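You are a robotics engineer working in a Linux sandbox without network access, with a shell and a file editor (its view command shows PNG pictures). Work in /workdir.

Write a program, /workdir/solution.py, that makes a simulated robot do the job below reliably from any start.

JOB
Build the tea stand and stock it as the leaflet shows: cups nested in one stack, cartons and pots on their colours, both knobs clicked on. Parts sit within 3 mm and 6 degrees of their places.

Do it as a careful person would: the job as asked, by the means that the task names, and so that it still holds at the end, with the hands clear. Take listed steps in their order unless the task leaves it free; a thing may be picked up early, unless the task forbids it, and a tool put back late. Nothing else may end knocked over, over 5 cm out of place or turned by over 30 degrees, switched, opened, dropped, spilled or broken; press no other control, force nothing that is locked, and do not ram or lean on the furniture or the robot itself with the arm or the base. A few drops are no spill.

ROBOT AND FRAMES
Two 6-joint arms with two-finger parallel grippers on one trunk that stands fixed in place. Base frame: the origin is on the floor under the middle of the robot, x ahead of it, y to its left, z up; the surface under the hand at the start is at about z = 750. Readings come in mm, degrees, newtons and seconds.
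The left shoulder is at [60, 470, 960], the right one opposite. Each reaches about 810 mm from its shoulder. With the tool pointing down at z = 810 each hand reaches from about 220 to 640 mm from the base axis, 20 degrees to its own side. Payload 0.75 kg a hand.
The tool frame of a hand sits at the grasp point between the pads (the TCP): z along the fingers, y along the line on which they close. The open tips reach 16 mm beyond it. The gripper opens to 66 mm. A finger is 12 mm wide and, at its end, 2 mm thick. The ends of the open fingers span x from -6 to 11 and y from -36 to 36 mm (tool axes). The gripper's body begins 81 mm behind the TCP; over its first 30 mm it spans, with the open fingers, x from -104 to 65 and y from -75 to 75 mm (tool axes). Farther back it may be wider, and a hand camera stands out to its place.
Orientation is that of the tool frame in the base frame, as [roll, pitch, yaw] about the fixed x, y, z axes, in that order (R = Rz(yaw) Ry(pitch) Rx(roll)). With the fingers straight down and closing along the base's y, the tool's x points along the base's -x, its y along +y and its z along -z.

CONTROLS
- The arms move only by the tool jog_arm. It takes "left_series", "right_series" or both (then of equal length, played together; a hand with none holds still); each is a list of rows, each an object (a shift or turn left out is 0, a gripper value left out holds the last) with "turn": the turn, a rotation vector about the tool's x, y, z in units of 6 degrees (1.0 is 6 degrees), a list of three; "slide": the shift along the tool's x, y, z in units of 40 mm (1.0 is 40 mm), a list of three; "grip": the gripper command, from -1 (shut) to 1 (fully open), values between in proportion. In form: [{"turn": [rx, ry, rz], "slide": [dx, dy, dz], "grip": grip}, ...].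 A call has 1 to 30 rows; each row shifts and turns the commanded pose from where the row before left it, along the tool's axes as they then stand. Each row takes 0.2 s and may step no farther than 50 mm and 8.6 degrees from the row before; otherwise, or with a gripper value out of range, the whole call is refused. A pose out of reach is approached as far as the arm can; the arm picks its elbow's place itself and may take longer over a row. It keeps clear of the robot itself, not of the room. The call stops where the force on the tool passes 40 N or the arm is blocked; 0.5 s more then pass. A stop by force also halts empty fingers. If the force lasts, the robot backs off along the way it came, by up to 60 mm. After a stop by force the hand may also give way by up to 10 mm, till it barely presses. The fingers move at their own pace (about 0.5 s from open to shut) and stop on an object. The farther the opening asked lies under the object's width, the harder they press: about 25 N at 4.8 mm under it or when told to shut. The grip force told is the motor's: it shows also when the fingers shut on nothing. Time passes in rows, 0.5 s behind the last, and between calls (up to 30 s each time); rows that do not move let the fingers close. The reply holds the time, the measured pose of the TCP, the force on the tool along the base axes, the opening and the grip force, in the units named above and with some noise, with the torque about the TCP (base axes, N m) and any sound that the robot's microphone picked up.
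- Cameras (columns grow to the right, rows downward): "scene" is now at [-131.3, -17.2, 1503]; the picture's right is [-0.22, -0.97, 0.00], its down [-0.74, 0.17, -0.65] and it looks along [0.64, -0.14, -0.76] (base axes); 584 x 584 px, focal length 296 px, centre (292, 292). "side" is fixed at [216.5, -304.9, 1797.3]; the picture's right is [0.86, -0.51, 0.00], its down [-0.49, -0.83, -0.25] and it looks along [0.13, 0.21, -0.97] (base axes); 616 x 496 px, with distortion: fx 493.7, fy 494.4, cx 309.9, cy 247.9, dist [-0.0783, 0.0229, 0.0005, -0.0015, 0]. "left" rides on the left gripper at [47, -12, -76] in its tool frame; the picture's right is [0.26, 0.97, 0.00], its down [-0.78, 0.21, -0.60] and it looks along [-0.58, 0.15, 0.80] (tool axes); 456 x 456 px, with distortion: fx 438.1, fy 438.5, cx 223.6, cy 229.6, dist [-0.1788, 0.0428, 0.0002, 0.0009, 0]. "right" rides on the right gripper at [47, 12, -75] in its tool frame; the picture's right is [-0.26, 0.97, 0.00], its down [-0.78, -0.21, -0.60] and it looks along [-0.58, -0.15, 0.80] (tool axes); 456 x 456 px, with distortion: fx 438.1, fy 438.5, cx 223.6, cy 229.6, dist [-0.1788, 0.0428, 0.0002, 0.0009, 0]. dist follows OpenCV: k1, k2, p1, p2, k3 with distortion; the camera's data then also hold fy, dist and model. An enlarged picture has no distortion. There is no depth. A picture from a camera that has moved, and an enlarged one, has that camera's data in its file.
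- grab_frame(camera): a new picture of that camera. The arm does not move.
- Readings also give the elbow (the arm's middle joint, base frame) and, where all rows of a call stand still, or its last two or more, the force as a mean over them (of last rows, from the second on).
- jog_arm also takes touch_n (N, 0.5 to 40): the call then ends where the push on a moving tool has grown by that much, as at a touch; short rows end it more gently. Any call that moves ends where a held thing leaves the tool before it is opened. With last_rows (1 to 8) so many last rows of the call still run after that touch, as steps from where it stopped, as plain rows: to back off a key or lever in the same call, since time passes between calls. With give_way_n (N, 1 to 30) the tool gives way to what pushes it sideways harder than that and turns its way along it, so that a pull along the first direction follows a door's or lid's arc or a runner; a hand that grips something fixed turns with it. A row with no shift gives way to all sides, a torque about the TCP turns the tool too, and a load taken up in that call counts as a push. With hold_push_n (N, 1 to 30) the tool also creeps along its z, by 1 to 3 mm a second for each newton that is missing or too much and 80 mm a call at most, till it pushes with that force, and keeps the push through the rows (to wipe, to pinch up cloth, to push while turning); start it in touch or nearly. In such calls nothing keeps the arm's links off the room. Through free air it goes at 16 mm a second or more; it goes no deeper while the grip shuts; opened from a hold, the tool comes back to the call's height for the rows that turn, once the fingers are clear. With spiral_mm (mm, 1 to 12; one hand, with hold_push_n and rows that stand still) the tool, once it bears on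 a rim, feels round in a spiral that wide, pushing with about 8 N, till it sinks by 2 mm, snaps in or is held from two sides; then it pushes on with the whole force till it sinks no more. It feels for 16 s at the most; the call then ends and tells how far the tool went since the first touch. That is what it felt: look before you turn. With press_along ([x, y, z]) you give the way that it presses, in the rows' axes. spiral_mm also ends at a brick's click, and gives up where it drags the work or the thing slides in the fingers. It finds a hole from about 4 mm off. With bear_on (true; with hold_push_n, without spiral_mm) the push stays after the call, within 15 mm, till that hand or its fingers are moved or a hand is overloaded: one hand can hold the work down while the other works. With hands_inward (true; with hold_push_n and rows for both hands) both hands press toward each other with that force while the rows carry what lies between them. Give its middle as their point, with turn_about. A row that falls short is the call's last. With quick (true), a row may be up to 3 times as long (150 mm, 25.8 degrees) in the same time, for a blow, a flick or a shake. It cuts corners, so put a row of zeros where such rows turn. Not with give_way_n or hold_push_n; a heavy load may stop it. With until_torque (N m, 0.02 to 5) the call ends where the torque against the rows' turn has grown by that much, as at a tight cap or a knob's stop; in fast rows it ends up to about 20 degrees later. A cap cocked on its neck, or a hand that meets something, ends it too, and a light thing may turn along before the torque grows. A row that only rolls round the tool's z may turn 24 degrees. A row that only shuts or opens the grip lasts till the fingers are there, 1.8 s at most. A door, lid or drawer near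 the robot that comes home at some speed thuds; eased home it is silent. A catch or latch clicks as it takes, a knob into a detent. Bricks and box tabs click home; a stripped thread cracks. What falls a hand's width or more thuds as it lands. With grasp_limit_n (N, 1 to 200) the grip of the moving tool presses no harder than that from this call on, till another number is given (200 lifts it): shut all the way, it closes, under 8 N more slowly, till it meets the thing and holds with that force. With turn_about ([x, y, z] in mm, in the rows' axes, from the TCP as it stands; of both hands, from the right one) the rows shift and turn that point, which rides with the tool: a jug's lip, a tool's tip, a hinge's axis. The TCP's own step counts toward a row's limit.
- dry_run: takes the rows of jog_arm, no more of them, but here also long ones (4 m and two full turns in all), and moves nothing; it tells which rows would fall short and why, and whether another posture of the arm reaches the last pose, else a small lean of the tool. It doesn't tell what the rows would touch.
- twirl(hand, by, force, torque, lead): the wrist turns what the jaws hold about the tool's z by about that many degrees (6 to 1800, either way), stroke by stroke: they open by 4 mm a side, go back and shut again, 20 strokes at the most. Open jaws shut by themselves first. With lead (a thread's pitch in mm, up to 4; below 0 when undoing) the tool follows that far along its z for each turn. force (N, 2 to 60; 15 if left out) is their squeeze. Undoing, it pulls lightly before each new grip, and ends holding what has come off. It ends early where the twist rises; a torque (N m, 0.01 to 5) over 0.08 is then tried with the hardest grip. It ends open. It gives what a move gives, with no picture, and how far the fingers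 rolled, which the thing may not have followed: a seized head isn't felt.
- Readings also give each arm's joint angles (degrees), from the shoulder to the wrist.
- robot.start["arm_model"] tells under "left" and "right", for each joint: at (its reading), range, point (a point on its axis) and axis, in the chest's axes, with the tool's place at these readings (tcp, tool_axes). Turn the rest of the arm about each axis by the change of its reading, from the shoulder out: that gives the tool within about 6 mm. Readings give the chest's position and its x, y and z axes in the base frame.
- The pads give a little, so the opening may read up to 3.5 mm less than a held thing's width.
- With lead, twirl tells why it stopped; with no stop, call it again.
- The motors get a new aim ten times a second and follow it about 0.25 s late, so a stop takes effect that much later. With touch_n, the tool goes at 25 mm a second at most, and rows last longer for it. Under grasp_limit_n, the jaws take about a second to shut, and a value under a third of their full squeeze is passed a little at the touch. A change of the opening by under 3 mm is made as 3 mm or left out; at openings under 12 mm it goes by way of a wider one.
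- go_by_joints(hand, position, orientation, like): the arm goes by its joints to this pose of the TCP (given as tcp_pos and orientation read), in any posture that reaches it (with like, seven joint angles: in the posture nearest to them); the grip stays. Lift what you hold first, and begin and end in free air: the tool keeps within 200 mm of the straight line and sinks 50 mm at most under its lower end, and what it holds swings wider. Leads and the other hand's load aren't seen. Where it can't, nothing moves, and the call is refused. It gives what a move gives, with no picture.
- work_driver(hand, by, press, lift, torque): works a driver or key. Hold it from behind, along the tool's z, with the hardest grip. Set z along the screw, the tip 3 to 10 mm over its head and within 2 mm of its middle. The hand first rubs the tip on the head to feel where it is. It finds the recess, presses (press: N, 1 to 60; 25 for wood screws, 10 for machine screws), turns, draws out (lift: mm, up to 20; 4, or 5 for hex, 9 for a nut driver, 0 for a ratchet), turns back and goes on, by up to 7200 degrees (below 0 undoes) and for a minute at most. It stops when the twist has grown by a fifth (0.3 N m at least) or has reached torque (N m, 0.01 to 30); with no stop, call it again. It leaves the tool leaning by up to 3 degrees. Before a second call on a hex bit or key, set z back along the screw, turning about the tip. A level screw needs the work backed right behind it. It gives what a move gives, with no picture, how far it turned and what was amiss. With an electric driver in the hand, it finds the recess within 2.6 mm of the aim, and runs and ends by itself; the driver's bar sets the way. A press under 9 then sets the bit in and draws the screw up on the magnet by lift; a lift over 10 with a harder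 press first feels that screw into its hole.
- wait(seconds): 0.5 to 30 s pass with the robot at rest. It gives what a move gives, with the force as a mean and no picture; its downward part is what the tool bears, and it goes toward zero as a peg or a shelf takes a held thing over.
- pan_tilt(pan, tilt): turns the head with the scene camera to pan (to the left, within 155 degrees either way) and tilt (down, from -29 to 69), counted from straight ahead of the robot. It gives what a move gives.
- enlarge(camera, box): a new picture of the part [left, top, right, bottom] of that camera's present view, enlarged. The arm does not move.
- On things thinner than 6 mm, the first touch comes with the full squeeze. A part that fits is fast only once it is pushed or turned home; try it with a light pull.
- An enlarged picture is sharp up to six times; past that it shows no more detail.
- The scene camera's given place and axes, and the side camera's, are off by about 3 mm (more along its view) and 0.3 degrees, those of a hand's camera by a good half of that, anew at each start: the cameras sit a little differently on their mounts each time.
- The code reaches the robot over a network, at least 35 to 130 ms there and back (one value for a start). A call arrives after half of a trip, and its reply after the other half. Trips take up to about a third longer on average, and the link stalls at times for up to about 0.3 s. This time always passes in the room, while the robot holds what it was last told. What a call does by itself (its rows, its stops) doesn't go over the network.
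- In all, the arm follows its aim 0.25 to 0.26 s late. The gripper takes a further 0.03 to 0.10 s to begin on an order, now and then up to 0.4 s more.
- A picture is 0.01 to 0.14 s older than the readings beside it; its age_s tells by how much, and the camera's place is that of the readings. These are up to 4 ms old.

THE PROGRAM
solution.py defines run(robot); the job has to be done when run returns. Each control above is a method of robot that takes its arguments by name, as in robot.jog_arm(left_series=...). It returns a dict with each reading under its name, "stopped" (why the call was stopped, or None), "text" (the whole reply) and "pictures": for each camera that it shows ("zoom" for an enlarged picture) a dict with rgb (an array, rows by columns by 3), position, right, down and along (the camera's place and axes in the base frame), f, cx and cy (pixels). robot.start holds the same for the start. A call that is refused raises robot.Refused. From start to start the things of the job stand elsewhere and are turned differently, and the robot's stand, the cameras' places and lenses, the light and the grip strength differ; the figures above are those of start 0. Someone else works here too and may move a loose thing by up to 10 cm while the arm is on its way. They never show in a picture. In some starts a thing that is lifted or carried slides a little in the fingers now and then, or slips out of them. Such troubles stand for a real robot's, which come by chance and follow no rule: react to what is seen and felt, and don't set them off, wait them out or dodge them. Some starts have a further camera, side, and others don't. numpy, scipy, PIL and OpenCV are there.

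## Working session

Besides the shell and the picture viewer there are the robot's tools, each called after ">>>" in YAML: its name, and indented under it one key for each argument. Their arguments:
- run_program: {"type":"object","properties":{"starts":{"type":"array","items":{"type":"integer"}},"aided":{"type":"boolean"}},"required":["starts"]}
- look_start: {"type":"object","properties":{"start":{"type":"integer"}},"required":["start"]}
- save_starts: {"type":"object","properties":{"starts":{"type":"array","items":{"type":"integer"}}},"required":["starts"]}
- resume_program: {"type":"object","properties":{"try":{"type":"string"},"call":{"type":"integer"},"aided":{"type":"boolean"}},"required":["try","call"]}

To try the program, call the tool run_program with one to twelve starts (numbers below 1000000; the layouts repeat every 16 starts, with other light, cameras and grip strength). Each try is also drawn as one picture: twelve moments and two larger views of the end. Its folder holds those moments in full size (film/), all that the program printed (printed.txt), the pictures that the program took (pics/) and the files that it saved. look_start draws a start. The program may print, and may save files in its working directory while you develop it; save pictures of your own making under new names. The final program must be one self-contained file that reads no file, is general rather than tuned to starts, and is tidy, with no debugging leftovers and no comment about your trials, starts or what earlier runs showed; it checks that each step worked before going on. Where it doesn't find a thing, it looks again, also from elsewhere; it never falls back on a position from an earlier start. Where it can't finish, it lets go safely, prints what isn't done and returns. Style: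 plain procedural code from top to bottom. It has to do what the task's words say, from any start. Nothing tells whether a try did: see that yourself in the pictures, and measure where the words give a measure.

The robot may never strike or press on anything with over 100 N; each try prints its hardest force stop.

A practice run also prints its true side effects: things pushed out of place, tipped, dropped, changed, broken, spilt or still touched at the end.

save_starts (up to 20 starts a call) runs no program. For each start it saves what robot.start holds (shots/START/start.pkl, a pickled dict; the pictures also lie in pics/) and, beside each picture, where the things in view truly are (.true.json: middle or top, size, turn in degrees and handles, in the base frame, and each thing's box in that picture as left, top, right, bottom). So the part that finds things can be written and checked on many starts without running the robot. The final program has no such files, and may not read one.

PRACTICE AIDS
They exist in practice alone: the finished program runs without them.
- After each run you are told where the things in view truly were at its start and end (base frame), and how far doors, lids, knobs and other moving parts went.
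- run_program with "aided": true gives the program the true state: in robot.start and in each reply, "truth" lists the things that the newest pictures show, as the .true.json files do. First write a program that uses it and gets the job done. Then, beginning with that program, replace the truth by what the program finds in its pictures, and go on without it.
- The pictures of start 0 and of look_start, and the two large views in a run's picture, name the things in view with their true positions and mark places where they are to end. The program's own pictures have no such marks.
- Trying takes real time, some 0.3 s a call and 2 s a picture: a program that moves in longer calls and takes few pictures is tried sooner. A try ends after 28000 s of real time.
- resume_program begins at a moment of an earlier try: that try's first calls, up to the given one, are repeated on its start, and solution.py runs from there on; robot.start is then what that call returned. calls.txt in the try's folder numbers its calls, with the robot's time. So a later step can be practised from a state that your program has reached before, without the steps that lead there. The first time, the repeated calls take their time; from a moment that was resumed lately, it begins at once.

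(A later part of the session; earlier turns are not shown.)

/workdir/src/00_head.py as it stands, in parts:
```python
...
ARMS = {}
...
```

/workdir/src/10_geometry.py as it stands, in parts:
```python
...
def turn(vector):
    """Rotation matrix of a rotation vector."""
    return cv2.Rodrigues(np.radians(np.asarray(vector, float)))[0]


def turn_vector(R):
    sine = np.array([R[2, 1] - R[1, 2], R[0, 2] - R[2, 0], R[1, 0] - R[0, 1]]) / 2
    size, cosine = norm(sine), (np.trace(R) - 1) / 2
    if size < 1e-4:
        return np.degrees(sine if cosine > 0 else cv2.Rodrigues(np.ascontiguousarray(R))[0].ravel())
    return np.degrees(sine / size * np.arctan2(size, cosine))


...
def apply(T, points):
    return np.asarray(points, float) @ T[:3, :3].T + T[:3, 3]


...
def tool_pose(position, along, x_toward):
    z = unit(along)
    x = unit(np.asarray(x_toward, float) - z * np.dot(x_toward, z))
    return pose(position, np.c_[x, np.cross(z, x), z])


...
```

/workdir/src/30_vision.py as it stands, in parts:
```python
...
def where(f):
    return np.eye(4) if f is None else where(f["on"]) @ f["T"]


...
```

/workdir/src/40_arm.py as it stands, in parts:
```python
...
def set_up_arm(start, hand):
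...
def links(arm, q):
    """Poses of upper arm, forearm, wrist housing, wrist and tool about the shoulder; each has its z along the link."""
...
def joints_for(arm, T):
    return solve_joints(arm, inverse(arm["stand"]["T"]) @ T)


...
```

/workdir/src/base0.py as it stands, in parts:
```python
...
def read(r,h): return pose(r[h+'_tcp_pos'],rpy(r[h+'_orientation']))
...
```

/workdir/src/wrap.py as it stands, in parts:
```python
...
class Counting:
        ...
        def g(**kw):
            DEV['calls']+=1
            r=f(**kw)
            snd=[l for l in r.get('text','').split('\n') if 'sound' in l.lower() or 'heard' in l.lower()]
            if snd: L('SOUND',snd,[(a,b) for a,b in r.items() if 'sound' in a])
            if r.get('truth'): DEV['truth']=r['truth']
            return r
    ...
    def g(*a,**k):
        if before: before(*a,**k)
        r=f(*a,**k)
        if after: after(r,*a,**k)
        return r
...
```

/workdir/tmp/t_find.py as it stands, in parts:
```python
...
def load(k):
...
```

>>> run_program:
  starts: [2]

```text
start 2: the program ran to its end; ended at 560 s after 268 calls; force stops 0; side effects: none; picture: runs/030_start2/film.png
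truly, at the start (base frame, mm): stand base middle [481.0, -142.0, 768.0], turned -90.0 degrees; long wall middle [388.0, -142.0, 783.0], turned -90.0 degrees; long wall middle [335.0, -142.0, 783.0], turned -90.0 degrees; short divider middle [533.0, -347.0, 788.0], turned -90.0 degrees; short divider middle [533.0, -387.0, 788.0], turned -90.0 degrees; tall end panel middle [534.0, -427.0, 833.0], turned -90.0 degrees; tall end panel middle [534.0, -467.0, 833.0], turned -90.0 degrees; top rail middle [584.0, -141.0, 776.0], turned -90.0 degrees; small tea cup middle [319.0, 178.0, 786.0], turned 171.0 degrees; small tea cup middle [450.0, 200.0, 786.0], turned 152.0 degrees; small tea cup middle [542.0, 196.0, 786.0], turned 6.0 degrees; small tea cup middle [345.0, 80.0, 786.0], turned -90.0 degrees; small tea cup middle [440.0, 80.0, 786.0], turned -90.0 degrees; tea carton middle [336.0, -462.0, 794.0], turned 58.0 degrees; tea carton middle [350.0, -526.0, 789.0], turned -91.0 degrees; tea carton middle [411.0, -347.0, 794.0], turned -90.0 degrees
truly, at the end (base frame, mm): stand base middle [481.0, -142.0, 768.0], turned -90.0 degrees; long wall middle [388.0, -142.0, 783.0], turned -90.0 degrees; long wall middle [335.0, -142.0, 783.0], turned -90.0 degrees; short divider middle [533.0, -347.0, 788.0], turned -90.0 degrees; short divider middle [533.0, -387.0, 788.0], turned -90.0 degrees; tall end panel middle [534.0, -427.0, 833.0], turned -90.0 degrees; tall end panel middle [534.0, -467.0, 833.0], turned -90.0 degrees; top rail middle [584.0, -141.0, 776.0], turned -90.0 degrees; small tea cup middle [319.0, 178.0, 786.0], turned 171.0 degrees; small tea cup middle [450.0, 200.0, 786.0], turned 152.0 degrees; small tea cup middle [542.0, 196.0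, 786.0], turned 6.0 degrees; small tea cup middle [345.0, 80.0, 786.0], turned -90.0 degrees; small tea cup middle [440.0, 80.0, 786.0], turned -90.0 degrees; tea carton middle [336.0, -462.0, 794.0], turned 58.0 degrees; tea carton middle [350.0, -526.0, 789.0], turned -91.0 degrees; tea carton middle [411.0, -347.0, 794.0], turned -90.0 degrees
```

```bash
cd /workdir; grep -v jog runs/030_start2/log.txt | tr -s ' '
```

```text
[26 t60 c2] y0 
 [[ 0.8 0.6 0.4 0.3 0.2 0.1 -0. -0. -0.1 -0.1 -0.1 -0.1 -0.2 -0.2 -0.2 -0.2 -0.2 -0.2 -0.2 -0.2 -0.1 -0.1]
 [-0.2 -0.2 -0.3 -0.3 -0.1 -0.1 -0.1 -0.1 -0. -0. -0. -0. 0.2 0.2 0.2 0.2 0.2 0.2 0.2 0.3 -0. -0. ]
 [ 1.7 0.6 0.8 0.5 1.3 -0.2 0.1 -0.3 0.4 -0.7 -0.4 -0.9 -0.6 0. 0.1 0.1 -0.5 0.1 -1.4 -0.4 0.1 -0.7]]
[48 t105 c2] y0.3 
 [[ 0.1 -0. 0.1 0.1 0.3 0.1 -0. -0. -0. -0. 0.5 0.4 0.3 -0. -0. -0.2 -0.2 -0.2 -0.2 -0.2 -0.1 -0.1]
 [-0.7 -0.7 -0.7 -0.4 -0.3 -0.3 -0.3 -0.2 -0.2 -0.1 0.1 0.1 0.2 0.2 0.3 0.4 0.4 0.5 0.5 0.5 0.6 0.7]
 [ 1. -0.7 -1.2 0. 1.5 2. -1.3 -1.9 -1.3 -0.7 2.4 2. 1.4 0.5 0.5 0.1 0.9 0.5 -0.8 -2.3 -2.2 -1.1]]
[70 t150 c2] y0.8 
 [[ 0. 0. 0. 0. 0.1 0.2 0.1 0.2 0.1 0.1 0. -0.1 -0.1 -0.1 0. -0.1 -0.2 -0.2 -0.2 -0.2 -0.1 0. ]
 [-0.4 -0.3 -0.3 -0.3 -0.2 -0.2 -0.2 -0.1 -0.1 0. 0. 0. 0.1 0.1 0.1 0.1 0.1 0.1 0.2 0.2 0.2 0.2]
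 [-0.9 0.1 -1.7 0.2 -1.9 -1.9 -1. -0.4 0.9 4. 2.5 3.6 -1.7 -0.4 -1.2 2.7 2.9 -0.2 2.4 -0.3 -3.6 -4.2]]
[92 t196 c2] y1.3 
 [[-0.2 -0.1 0. 0. 0. 0. 0. 0. 0.3 0.2 0.1 0. -0.1 0. 0.1 0.1 -0.2 -0.2 -0.2 -0.3 -0.2 -0.2]
 [-0.1 -0.1 -0.1 -0.1 -0.1 -0.1 -0.1 -0.1 0.1 0.1 0.2 0.2 0.2 0.2 0.2 0.2 -0. -0.1 -0. -0. -0. 0.1]
 [-5.4 -4.6 -3. -1.3 -0.8 -0.5 -0.5 -0.4 3.2 1.7 1.8 2.3 3.2 1.3 3.3 -1. 1.3 -1.1 2.1 0.1 -3.1 2.4]]
[114 t241 c2] y2 
 [[ 0.1 0.1 -0. -0. -0. -0. -0. -0.2 -0.3 -0.3 0.3 0.1 0.2 0.1 0.1 0.2 0.2 0.2 0.3 -0.3 -0.2 -0.2]
 [-0. 0.1 0.1 0.1 0.1 0.1 0.2 0.3 0.3 0.3 0.4 0.4 0.4 0.4 0.3 -0.4 -0.4 -0.5 -0.4 -0.5 -0.6 -0.6]
 [ 0.1 0.3 -2.2 0.1 -1.6 0.6 2.8 4.6 2.9 0.7 4.7 1.6 3.7 3.4 -3. -0. -1.9 -1.9 -2.4 -6.3 -5.5 0.2]]
[136 t287 c3] y3 
 [[-0.1 -0.1 -0.1 -0.2 -0.2 -0.2 -0.1 -0.1 -0.1 -0.1 -0.1 -0.1 -0.1 0. 0.1 0.1 0. 0. 0. 0.3 0.4 0.4]
 [-0.2 -0.2 -0.1 -0.2 -0.2 -0.2 0. 0. 0. 0. 0. 0. 0.1 0. 0. 0. 0.1 0.1 0.1 0.1 0.1 0.1]
 [-2.7 0.4 3.7 2. -1.8 1.4 -1.7 -0.7 -1. 0.7 0.4 0.9 -0.4 -3.2 -1.3 0.4 3.1 0.2 0.5 2.8 -2.7 -1.3]]
[158 t332 c3] y6 
 [[-0.1 -0.1 0.2 0.7 0.6 0.6 0.4 0.2 0.2 0.1 -0.4 -0.5 -0.2 -0.6 -0.6 -0.6 -0.1 -0.3 0.2 0.2 -0.1 -0.4]
 [ 1. -1. 1.6 -1.3 0.7 -0.8 1. -1.1 0.7 -1. 1.4 -2. -0.2 -2.1 1.8 -0.4 2. -0.5 0.9 -1.1 0.8 -0.9]
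 [ 0.1 -0.1 -0. 1.5 -0.9 3.1 -3. -0.1 -0.6 4.4 2. -2.4 0.6 5.2 -1.7 2.9 -1.1 -3.1 -1.8 -3.3 -0.4 -0.8]]
[180 t378 c3] y12 
 [[-0.2 -0.2 -0.4 -0.4 -0.3 -0.3 0.1 0.1 0.2 0.3 0.4 -0.1 -0.1 -0.2 -0. 0.4 0.2 0.2 0.2 0.4 0.2 0.1]
 [ 4.5 -4.9 3.7 -5.8 3.3 -6.1 3.9 -4.7 4.4 -4.1 3.6 -3.8 4.4 -4.3 4.8 -3.9 5.4 -3.8 5.3 -3.7 5.1 -4.2]
 [ 0.7 3.5 -3.3 -0.6 5. -3. -1.8 -4.8 -1.9 -3.7 -1.5 -2. 0.1 4.6 0.1 1.7 -1.2 3.5 1.9 3.8 -1.1 -0.2]]
[202 t423 c3] rz0.1 
 [[ 0.1 -0. -0.1 -0.1 -0.1 -0.2 -0.1 -0. 0.1 0.2 0.3 0.3 0.3 0.3 0.3 0.3 0.1 -0. -0.1 -0.2 -0.2 -0.2]
 [ 0.8 0.7 0.6 0.5 0.4 0.3 0.2 0.1 0.1 0.1 -0. -0. -0.1 -0.1 -0.2 -0.2 -0.2 -0.2 -0.3 -0.4 -0.5 -0.5]
 [ 4.3 3.7 0.6 -0.2 -0. -1.9 -2.7 -3.5 -1.7 -2.1 -2.4 0.4 -0. -0.5 -0.2 0.3 -1.3 -0.3 5. 0.9 0.8 1.4]]
[224 t469 c3] rz0.3 
 [[-0.2 -0.2 -0.2 -0.2 -0.2 -0.2 -0.2 -0.2 -0.2 -0.2 -0.2 -0.2 0.2 0.2 0.3 0.3 0.3 0.2 0.2 0.2 0.3 0.3]
 [ 0.3 0.3 0.3 0.2 0.2 0.2 0.1 0.1 0.1 -0. 0.1 0.1 -0. -0. -0. -0. -0. -0.2 -0.2 -0.2 -0.2 -0.1]
 [ 1.9 1.3 1.4 0.8 1.6 1.8 0.8 -0.4 -1.1 1.5 1.2 0.6 -1.8 2.1 -0.9 -1.3 -1. -0.8 -0.6 -0.8 -5. -0.3]]
[246 t514 c4] rz0.6 
 [[-0.1 -0.2 -0.3 -0.4 -0.2 0.4 -0.2 -0.4 0.7 0.6 0.2 0.1 0.1 -0.1 -0.1 -0.1 0. 0. 0. -0.1 -0.1 -0.1]
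 [-0.6 -0.2 0.2 -0.1 0.3 -0. -0.3 0.1 -0.5 -0. -0.6 0.1 0.5 0.5 0.4 0.3 0.2 0.2 0.2 0.1 0.1 -0. ]
 [-1.1 -1.4 -1.3 -2.6 -3.8 1.7 -3. -4.2 -1.3 2.1 1.9 3.1 2.8 2.4 0.6 2.4 -3. -0.1 1.6 1.4 0.8 0.2]]
[268 t560 c4] rz1.5 
 [[-0.3 -0.3 -0.3 -0.4 0. -0.9 0.2 -0.2 -0.3 0.3 0.3 0.1 -0.3 0.1 -0.3 0.2 0.1 -0.4 0.5 0.3 0.3 0.2]
 [-0.3 0.1 -0.5 -0. -0.2 -0.4 0.1 -0.4 0.1 -0.3 0.1 0.5 -0. 0.3 0.3 -0.1 0.3 -0.2 0.1 0.6 -0.1 0.4]
 [-0.7 -1.3 -0. 2.1 2.5 -0.1 2.4 -2.3 -2.1 0.7 3.2 -1.7 -1.5 4. -2. -2.2 -1.1 -2.4 2. -2.1 -0.3 3.6]]
```

```bash
cd /workdir; cat > tmp/sim.py <<'E'
exec(open('/workdir/dev.py').read())
start=pickle.load(open('shots/0/start.pkl','rb')); set_up_arm(start,'right'); arm=ARMS['right']; print(arm['lengths'])
H=np.array([.27,.6,.5,.18,.15,.28]); pt=np.array([0,0,65.])
def jac(q):
    T=links(arm,q)[-1]; J=np.zeros((6,6)); Jf=np.zeros((6,6))
    for j in range(6):
        U=links(arm,q+.01*np.eye(6)[j])[-1]; w=turn_vector(U[:3,:3]@T[:3,:3].T)
        J[:,j]=np.r_[U[:3,3]-T[:3,3],w]*100; Jf[:,j]=np.r_[apply(U,pt)-apply(T,pt),w]*100
    return J,Jf
POSES=[]
for p,z in (((400,-250,850),(0,0,-1)),((460,-140,850),(0,.13,-1)),((465,-114,850),(0,.5,-.86)),((520,-60,850),(.4,.4,-1)),((500,-250,850),(0,0,-1))):
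    T=tool_pose(p,z,(0,-1,0)); q=joints_for(arm,T); J,Jf=jac(q); R=np.kron(np.eye(2),turn((0,0,-q[0]))); POSES.append((R@J,R@Jf)); print(q.round())
N=1500
class Sim:
    def __init__(s,k,rnd):
        s.J,s.Jf=POSES[k]; s.Ji=np.linalg.inv(s.J); s.Jfi=np.linalg.inv(s.Jf); s.r=rnd
        s.h=H*rnd.uniform(.75,1.25,(N,6)); s.n=rnd.normal(size=(N,3))*.8
        s.q=np.c_[rnd.normal(size=(N,2))*2,np.full(N,26.),rnd.normal(size=(N,3))*.3]@s.Jfi.T; s.a=s.q+s.h*rnd.uniform(-1,1,(N,6)); s.calls=np.zeros(N)
    def foot(s): return s.q@s.Jf.T
    def go(s,da,mask):
        da=da*mask[:,None]; x=da@s.J.T; d=norm(x[:,:3],axis=1)+4*norm(x[:,3:],axis=1); rho=np.exp(-d/4.5)[:,None]
        s.n=rho*s.n+np.sqrt(1-rho**2)*.8*s.r.normal(size=(N,3)); s.a=s.a+da; t=s.a+s.n@s.Ji[:,:3].T
        q=np.clip(s.q,t-s.h,t+s.h); q+=.07*(t-q); s.q=np.where(mask[:,None],q,s.q); s.calls+=mask
def trial(k,law,P,rnd):
    s=Sim(k,rnd); done=np.zeros(N,bool); res=np.zeros((N,6)); last=np.zeros((N,2)); looked=np.zeros(N,bool); off=np.zeros((N,2)); waits=np.zeros(N)
    for it in range(45):
        f=s.foot(); now=(f[:,2]<P.get('lookat',5))&~looked; off[now]=rnd.normal(size=(now.sum(),2))*.6; looked|=now
        e=off-f[:,:2]; z=f[:,2]; dz=-np.maximum(P.get('least',1.5),.4*(z-3))
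        if P.get('tol'):
            w=(z<P.get('hz',2.5))&(norm(e,axis=1)>P['tol']+.05*waits); waits+=w; dz=np.where(w,P.get('hold',0),dz)
        da=law(s,e,last,dz,P,f); last=e; s.go(da,~done); g=s.foot(); new=~done&(g[:,2]<0)
        u=(z/(z-g[:,2]+1e-9))[:,None]; c=f+(g-f)*u; c[:,:2]-=off; res[new]=c[new]; done|=new
        if done.all(): break
    return res,s.calls
def cart(s,lat,dz): return np.c_[lat,dz]@s.Ji[:,:3].T
def A(s,e,last,dz,P,f): return cart(s,P['i']*e+P['p']*(e-last),dz)
def C(s,e,last,dz,P,f):
    da=cart(s,0*e,dz); big=(f[:,2]>P.get('sw',9))[:,None]; u=P['i']*e+P['p']*(e-last)
    da[:,3:5]+=(u*~big)@np.linalg.inv(s.Jf[:2,3:5]).T
    return da+cart(s,u*big,0*dz)
def D(s,e,last,dz,P,f):
    da=cart(s,np.c_[P['i']*e[:,0]+P['p']*(e-last)[:,0],0*dz],dz); d=e[:,1]/s.Jf[1,0]
    da[:,0]=s.q[:,0]+P['g']*d+P['k']*np.clip(e[:,1]/P['e0'],-1,1)-s.a[:,0]
    return da
def E(s,e,last,dz,P,f):
    da=D(s,e,last,dz,P,f); big=(f[:,2]>P.get('sw',9))
    u=(P['i']*e[:,0]+P['p']*(e-last)[:,0])*~big; da-=cart(s,np.c_[u,0*u],0*u); da[:,4]+=u/s.Jf[0,4]
    return da
def ev(law,**P):
    rnd=np.random.default_rng(0); R=[trial(k,law,P,rnd) for k in range(len(POSES))]; r=np.vstack([a for a,_ in R]); v=r[:,:2]+rnd.normal(size=(len(r),2))*.3
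    print(law.__name__,P,'rms',np.sqrt((r**2).mean(0))[[0,1,3,4,5]],'P %.2f calls %.1f'%((abs(v)<.8).all(1).mean(),np.mean([c for _,c in R])))
if __name__=='__main__':
    ev(A,i=.4,p=.5); ev(A,i=.5,p=0); ev(A,i=.7,p=0); ev(A,i=.3,p=.3); ev(A,i=.5,p=.2,least=1); ev(A,i=.5,p=.2,least=2.5)
    ev(A,i=.5,p=.2,tol=.5); ev(A,i=.5,p=.2,tol=.4,least=1,hz=1.8)
    ev(C,i=.5,p=.2); ev(C,i=.7,p=0); ev(C,i=.5,p=.2,tol=.5);ev(C,i=.5,p=.2,tol=.4,least=1,hz=1.8)
    for k in (.12,.2): 
        for e0 in (.5,1): ev(D,i=.5,p=.1,g=.7,k=k,e0=e0)
    ev(D,i=.5,p=.1,g=.7,k=.16,e0=.7,tol=.5); ev(E,i=.5,p=.1,g=.7,k=.16,e0=.7); ev(E,i=.5,p=.1,g=.7,k=.16,e0=.7,tol=.5); ev(E,i=.5,p=.1,g=.7,k=.16,e0=.7,tol=.4,least=1,hz=1.8)
E
export OMP_NUM_THREADS=1 OPENBLAS_NUM_THREADS=1; python tmp/sim.py
```

```text
(np.float64(305.82444310420965), np.float64(299.99143321101684), np.float64(199.7367016849933))
[ 33.  31.  94.   0.  55. -57.]
[ 37.  48.  65.   7.  63. -56.]
[ 32.  46.  74.  35.  48. -79.]
[ 41.  53.  61.   3.  37. -55.]
[ 27.  46.  69.   0.  66. -63.]
A {'i': 0.4, 'p': 0.5} rms [1.2  0.64 0.32 0.83 0.39] P 0.37 calls 8.5
A {'i': 0.5, 'p': 0} rms [1.35 0.74 0.32 0.87 0.39] P 0.33 calls 8.6
A {'i': 0.7, 'p': 0} rms [1.59 0.75 0.32 0.79 0.39] P 0.26 calls 8.3
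A {'i': 0.3, 'p': 0.3} rms [1.12 0.8  0.31 0.9  0.38] P 0.36 calls 8.7
A {'i': 0.5, 'p': 0.2, 'least': 1} rms [1.34 0.62 0.32 0.79 0.38] P 0.34 calls 9.5
A {'i': 0.5, 'p': 0.2, 'least': 2.5} rms [1.18 0.76 0.32 0.92 0.39] P 0.37 calls 7.3
A {'i': 0.5, 'p': 0.2, 'tol': 0.5} rms [1.27 0.61 0.32 0.8  0.38] P 0.37 calls 9.8
A {'i': 0.5, 'p': 0.2, 'tol': 0.4, 'least': 1, 'hz': 1.8} rms [1.32 0.57 0.32 0.76 0.38] P 0.35 calls 10.5
C {'i': 0.5, 'p': 0.2} rms [0.55 0.39 0.37 0.89 0.42] P 0.74 calls 9.1
C {'i': 0.7, 'p': 0} rms [0.57 0.37 0.41 1.   0.43] P 0.73 calls 9.3
C {'i': 0.5, 'p': 0.2, 'tol': 0.5} rms [0.53 0.31 0.38 0.87 0.42] P 0.77 calls 10.1
C {'i': 0.5, 'p': 0.2, 'tol': 0.4, 'least': 1, 'hz': 1.8} rms [0.52 0.31 0.39 0.87 0.43] P 0.79 calls 11.3
D {'i': 0.5, 'p': 0.1, 'g': 0.7, 'k': 0.12, 'e0': 0.5} rms [1.33 0.65 0.32 0.86 0.39] P 0.38 calls 8.5
D {'i': 0.5, 'p': 0.1, 'g': 0.7, 'k': 0.12, 'e0': 1} rms [1.32 0.67 0.32 0.86 0.39] P 0.37 calls 8.6
D {'i': 0.5, 'p': 0.1, 'g': 0.7, 'k': 0.2, 'e0': 0.5} rms [1.36 0.42 0.32 0.85 0.41] P 0.42 calls 8.5
D {'i': 0.5, 'p': 0.1, 'g': 0.7, 'k': 0.2, 'e0': 1} rms [1.34 0.45 0.32 0.85 0.4 ] P 0.42 calls 8.5
D {'i': 0.5, 'p': 0.1, 'g': 0.7, 'k': 0.16, 'e0': 0.7, 'tol': 0.5} rms [1.35 0.46 0.32 0.8  0.41] P 0.38 calls 9.7
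E {'i': 0.5, 'p': 0.1, 'g': 0.7, 'k': 0.16, 'e0': 0.7} rms [0.59 0.48 0.32 0.89 0.4 ] P 0.68 calls 9.1
E {'i': 0.5, 'p': 0.1, 'g': 0.7, 'k': 0.16, 'e0': 0.7, 'tol': 0.5} rms [0.58 0.44 0.32 0.89 0.41] P 0.70 calls 10.3
E {'i': 0.5, 'p': 0.1, 'g': 0.7, 'k': 0.16, 'e0': 0.7, 'tol': 0.4, 'least': 1, 'hz': 1.8} rms [0.55 0.39 0.32 0.87 0.4 ] P 0.73 calls 11.4
```

```bash
cd /workdir; cat > tmp/sim2.py <<'E'
exec(open('tmp/sim.py').read().split("if __name__")[0])
def F(s,e,last,dz,P,f):
    big=(f[:,2]>P.get('sw',9)); u=P['i']*e+P['p']*(e-last); da=cart(s,u*P.get('bc',1),dz)
    da[:,3:5]+=(u*(1-P.get('bc',1)))@np.linalg.inv(s.Jf[:2,3:5]).T
    js=[1,3,4]; db=np.zeros_like(da); db[:,js]=np.c_[u,dz]@np.linalg.inv(s.Jf[:3,js]).T
    if not hasattr(s,'was'): s.was=np.ones(N,bool)
    first=s.was&~big; s.was=big
    db[:,2]=first*P.get('back',0)*-np.sign(s.Ji[2,2]*-1)
    if P.get('hc'): db[:,0]=first*(s.q[:,0]-s.a[:,0])
    return np.where(big[:,None],da,db)
ev(C,i=.5,p=.2,sw=99); ev(C,i=.5,p=.2,sw=14); ev(C,i=.7,p=.2,sw=14); ev(C,i=.5,p=.5,sw=14); ev(C,i=.8,p=.3,sw=14);ev(C,i=.5,p=.2,sw=14,least=1)
for sw in (6,9,14):
  for back in (0,.25): ev(F,i=.6,p=.2,sw=sw,back=back)
ev(F,i=.6,p=.2,sw=9,back=.25,hc=1); ev(F,i=.6,p=.2,sw=9,back=.25,bc=0); ev(F,i=.6,p=.2,sw=9,back=.25,bc=.5); ev(F,i=.6,p=.2,sw=9,back=.25,tol=.5); ev(F,i=.6,p=.2,sw=9,back=.25,tol=.4,least=1,hz=1.8)
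ev(F,i=.6,p=.2,sw=9,back=0,tol=.4,least=1,hz=1.8)
E
export OMP_NUM_THREADS=1 OPENBLAS_NUM_THREADS=1; python tmp/sim2.py | tail -n +7
```

```text
C {'i': 0.5, 'p': 0.2, 'sw': 99} rms [0.53 0.36 0.65 0.58 0.54] P 0.76 calls 8.8
C {'i': 0.5, 'p': 0.2, 'sw': 14} rms [0.54 0.38 0.41 0.79 0.43] P 0.74 calls 9.0
C {'i': 0.7, 'p': 0.2, 'sw': 14} rms [0.53 0.32 0.41 0.88 0.44] P 0.77 calls 9.2
C {'i': 0.5, 'p': 0.5, 'sw': 14} rms [0.53 0.32 0.39 0.84 0.42] P 0.77 calls 9.2
C {'i': 0.8, 'p': 0.3, 'sw': 14} rms [0.51 0.27 0.41 0.95 0.44] P 0.80 calls 9.4
C {'i': 0.5, 'p': 0.2, 'sw': 14, 'least': 1} rms [0.49 0.33 0.41 0.77 0.43] P 0.79 calls 10.4
F {'i': 0.6, 'p': 0.2, 'sw': 6, 'back': 0} rms [0.69 0.4  0.36 0.8  0.43] P 0.66 calls 8.8
F {'i': 0.6, 'p': 0.2, 'sw': 6, 'back': 0.25} rms [0.55 0.38 0.36 0.79 0.43] P 0.74 calls 9.2
F {'i': 0.6, 'p': 0.2, 'sw': 9, 'back': 0} rms [0.68 0.38 0.37 0.73 0.46] P 0.66 calls 8.7
F {'i': 0.6, 'p': 0.2, 'sw': 9, 'back': 0.25} rms [0.56 0.37 0.38 0.71 0.44] P 0.73 calls 9.3
F {'i': 0.6, 'p': 0.2, 'sw': 14, 'back': 0} rms [0.66 0.36 0.4  0.62 0.5 ] P 0.67 calls 8.7
F {'i': 0.6, 'p': 0.2, 'sw': 14, 'back': 0.25} rms [0.57 0.36 0.41 0.6  0.48] P 0.73 calls 9.2
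F {'i': 0.6, 'p': 0.2, 'sw': 9, 'back': 0.25, 'hc': 1} rms [0.57 0.28 0.39 0.72 0.48] P 0.75 calls 9.2
F {'i': 0.6, 'p': 0.2, 'sw': 9, 'back': 0.25, 'bc': 0} rms [0.56 0.32 0.66 0.67 0.52] P 0.74 calls 8.9
F {'i': 0.6, 'p': 0.2, 'sw': 9, 'back': 0.25, 'bc': 0.5} rms [0.57 0.37 0.52 0.49 0.46] P 0.73 calls 9.0
F {'i': 0.6, 'p': 0.2, 'sw': 9, 'back': 0.25, 'tol': 0.5} rms [0.49 0.29 0.4  0.72 0.45] P 0.81 calls 10.2
F {'i': 0.6, 'p': 0.2, 'sw': 9, 'back': 0.25, 'tol': 0.4, 'least': 1, 'hz': 1.8} rms [0.45 0.26 0.4  0.73 0.44] P 0.84 calls 11.7
F {'i': 0.6, 'p': 0.2, 'sw': 9, 'back': 0, 'tol': 0.4, 'least': 1, 'hz': 1.8} rms [0.56 0.28 0.4  0.77 0.47] P 0.77 calls 10.9
```

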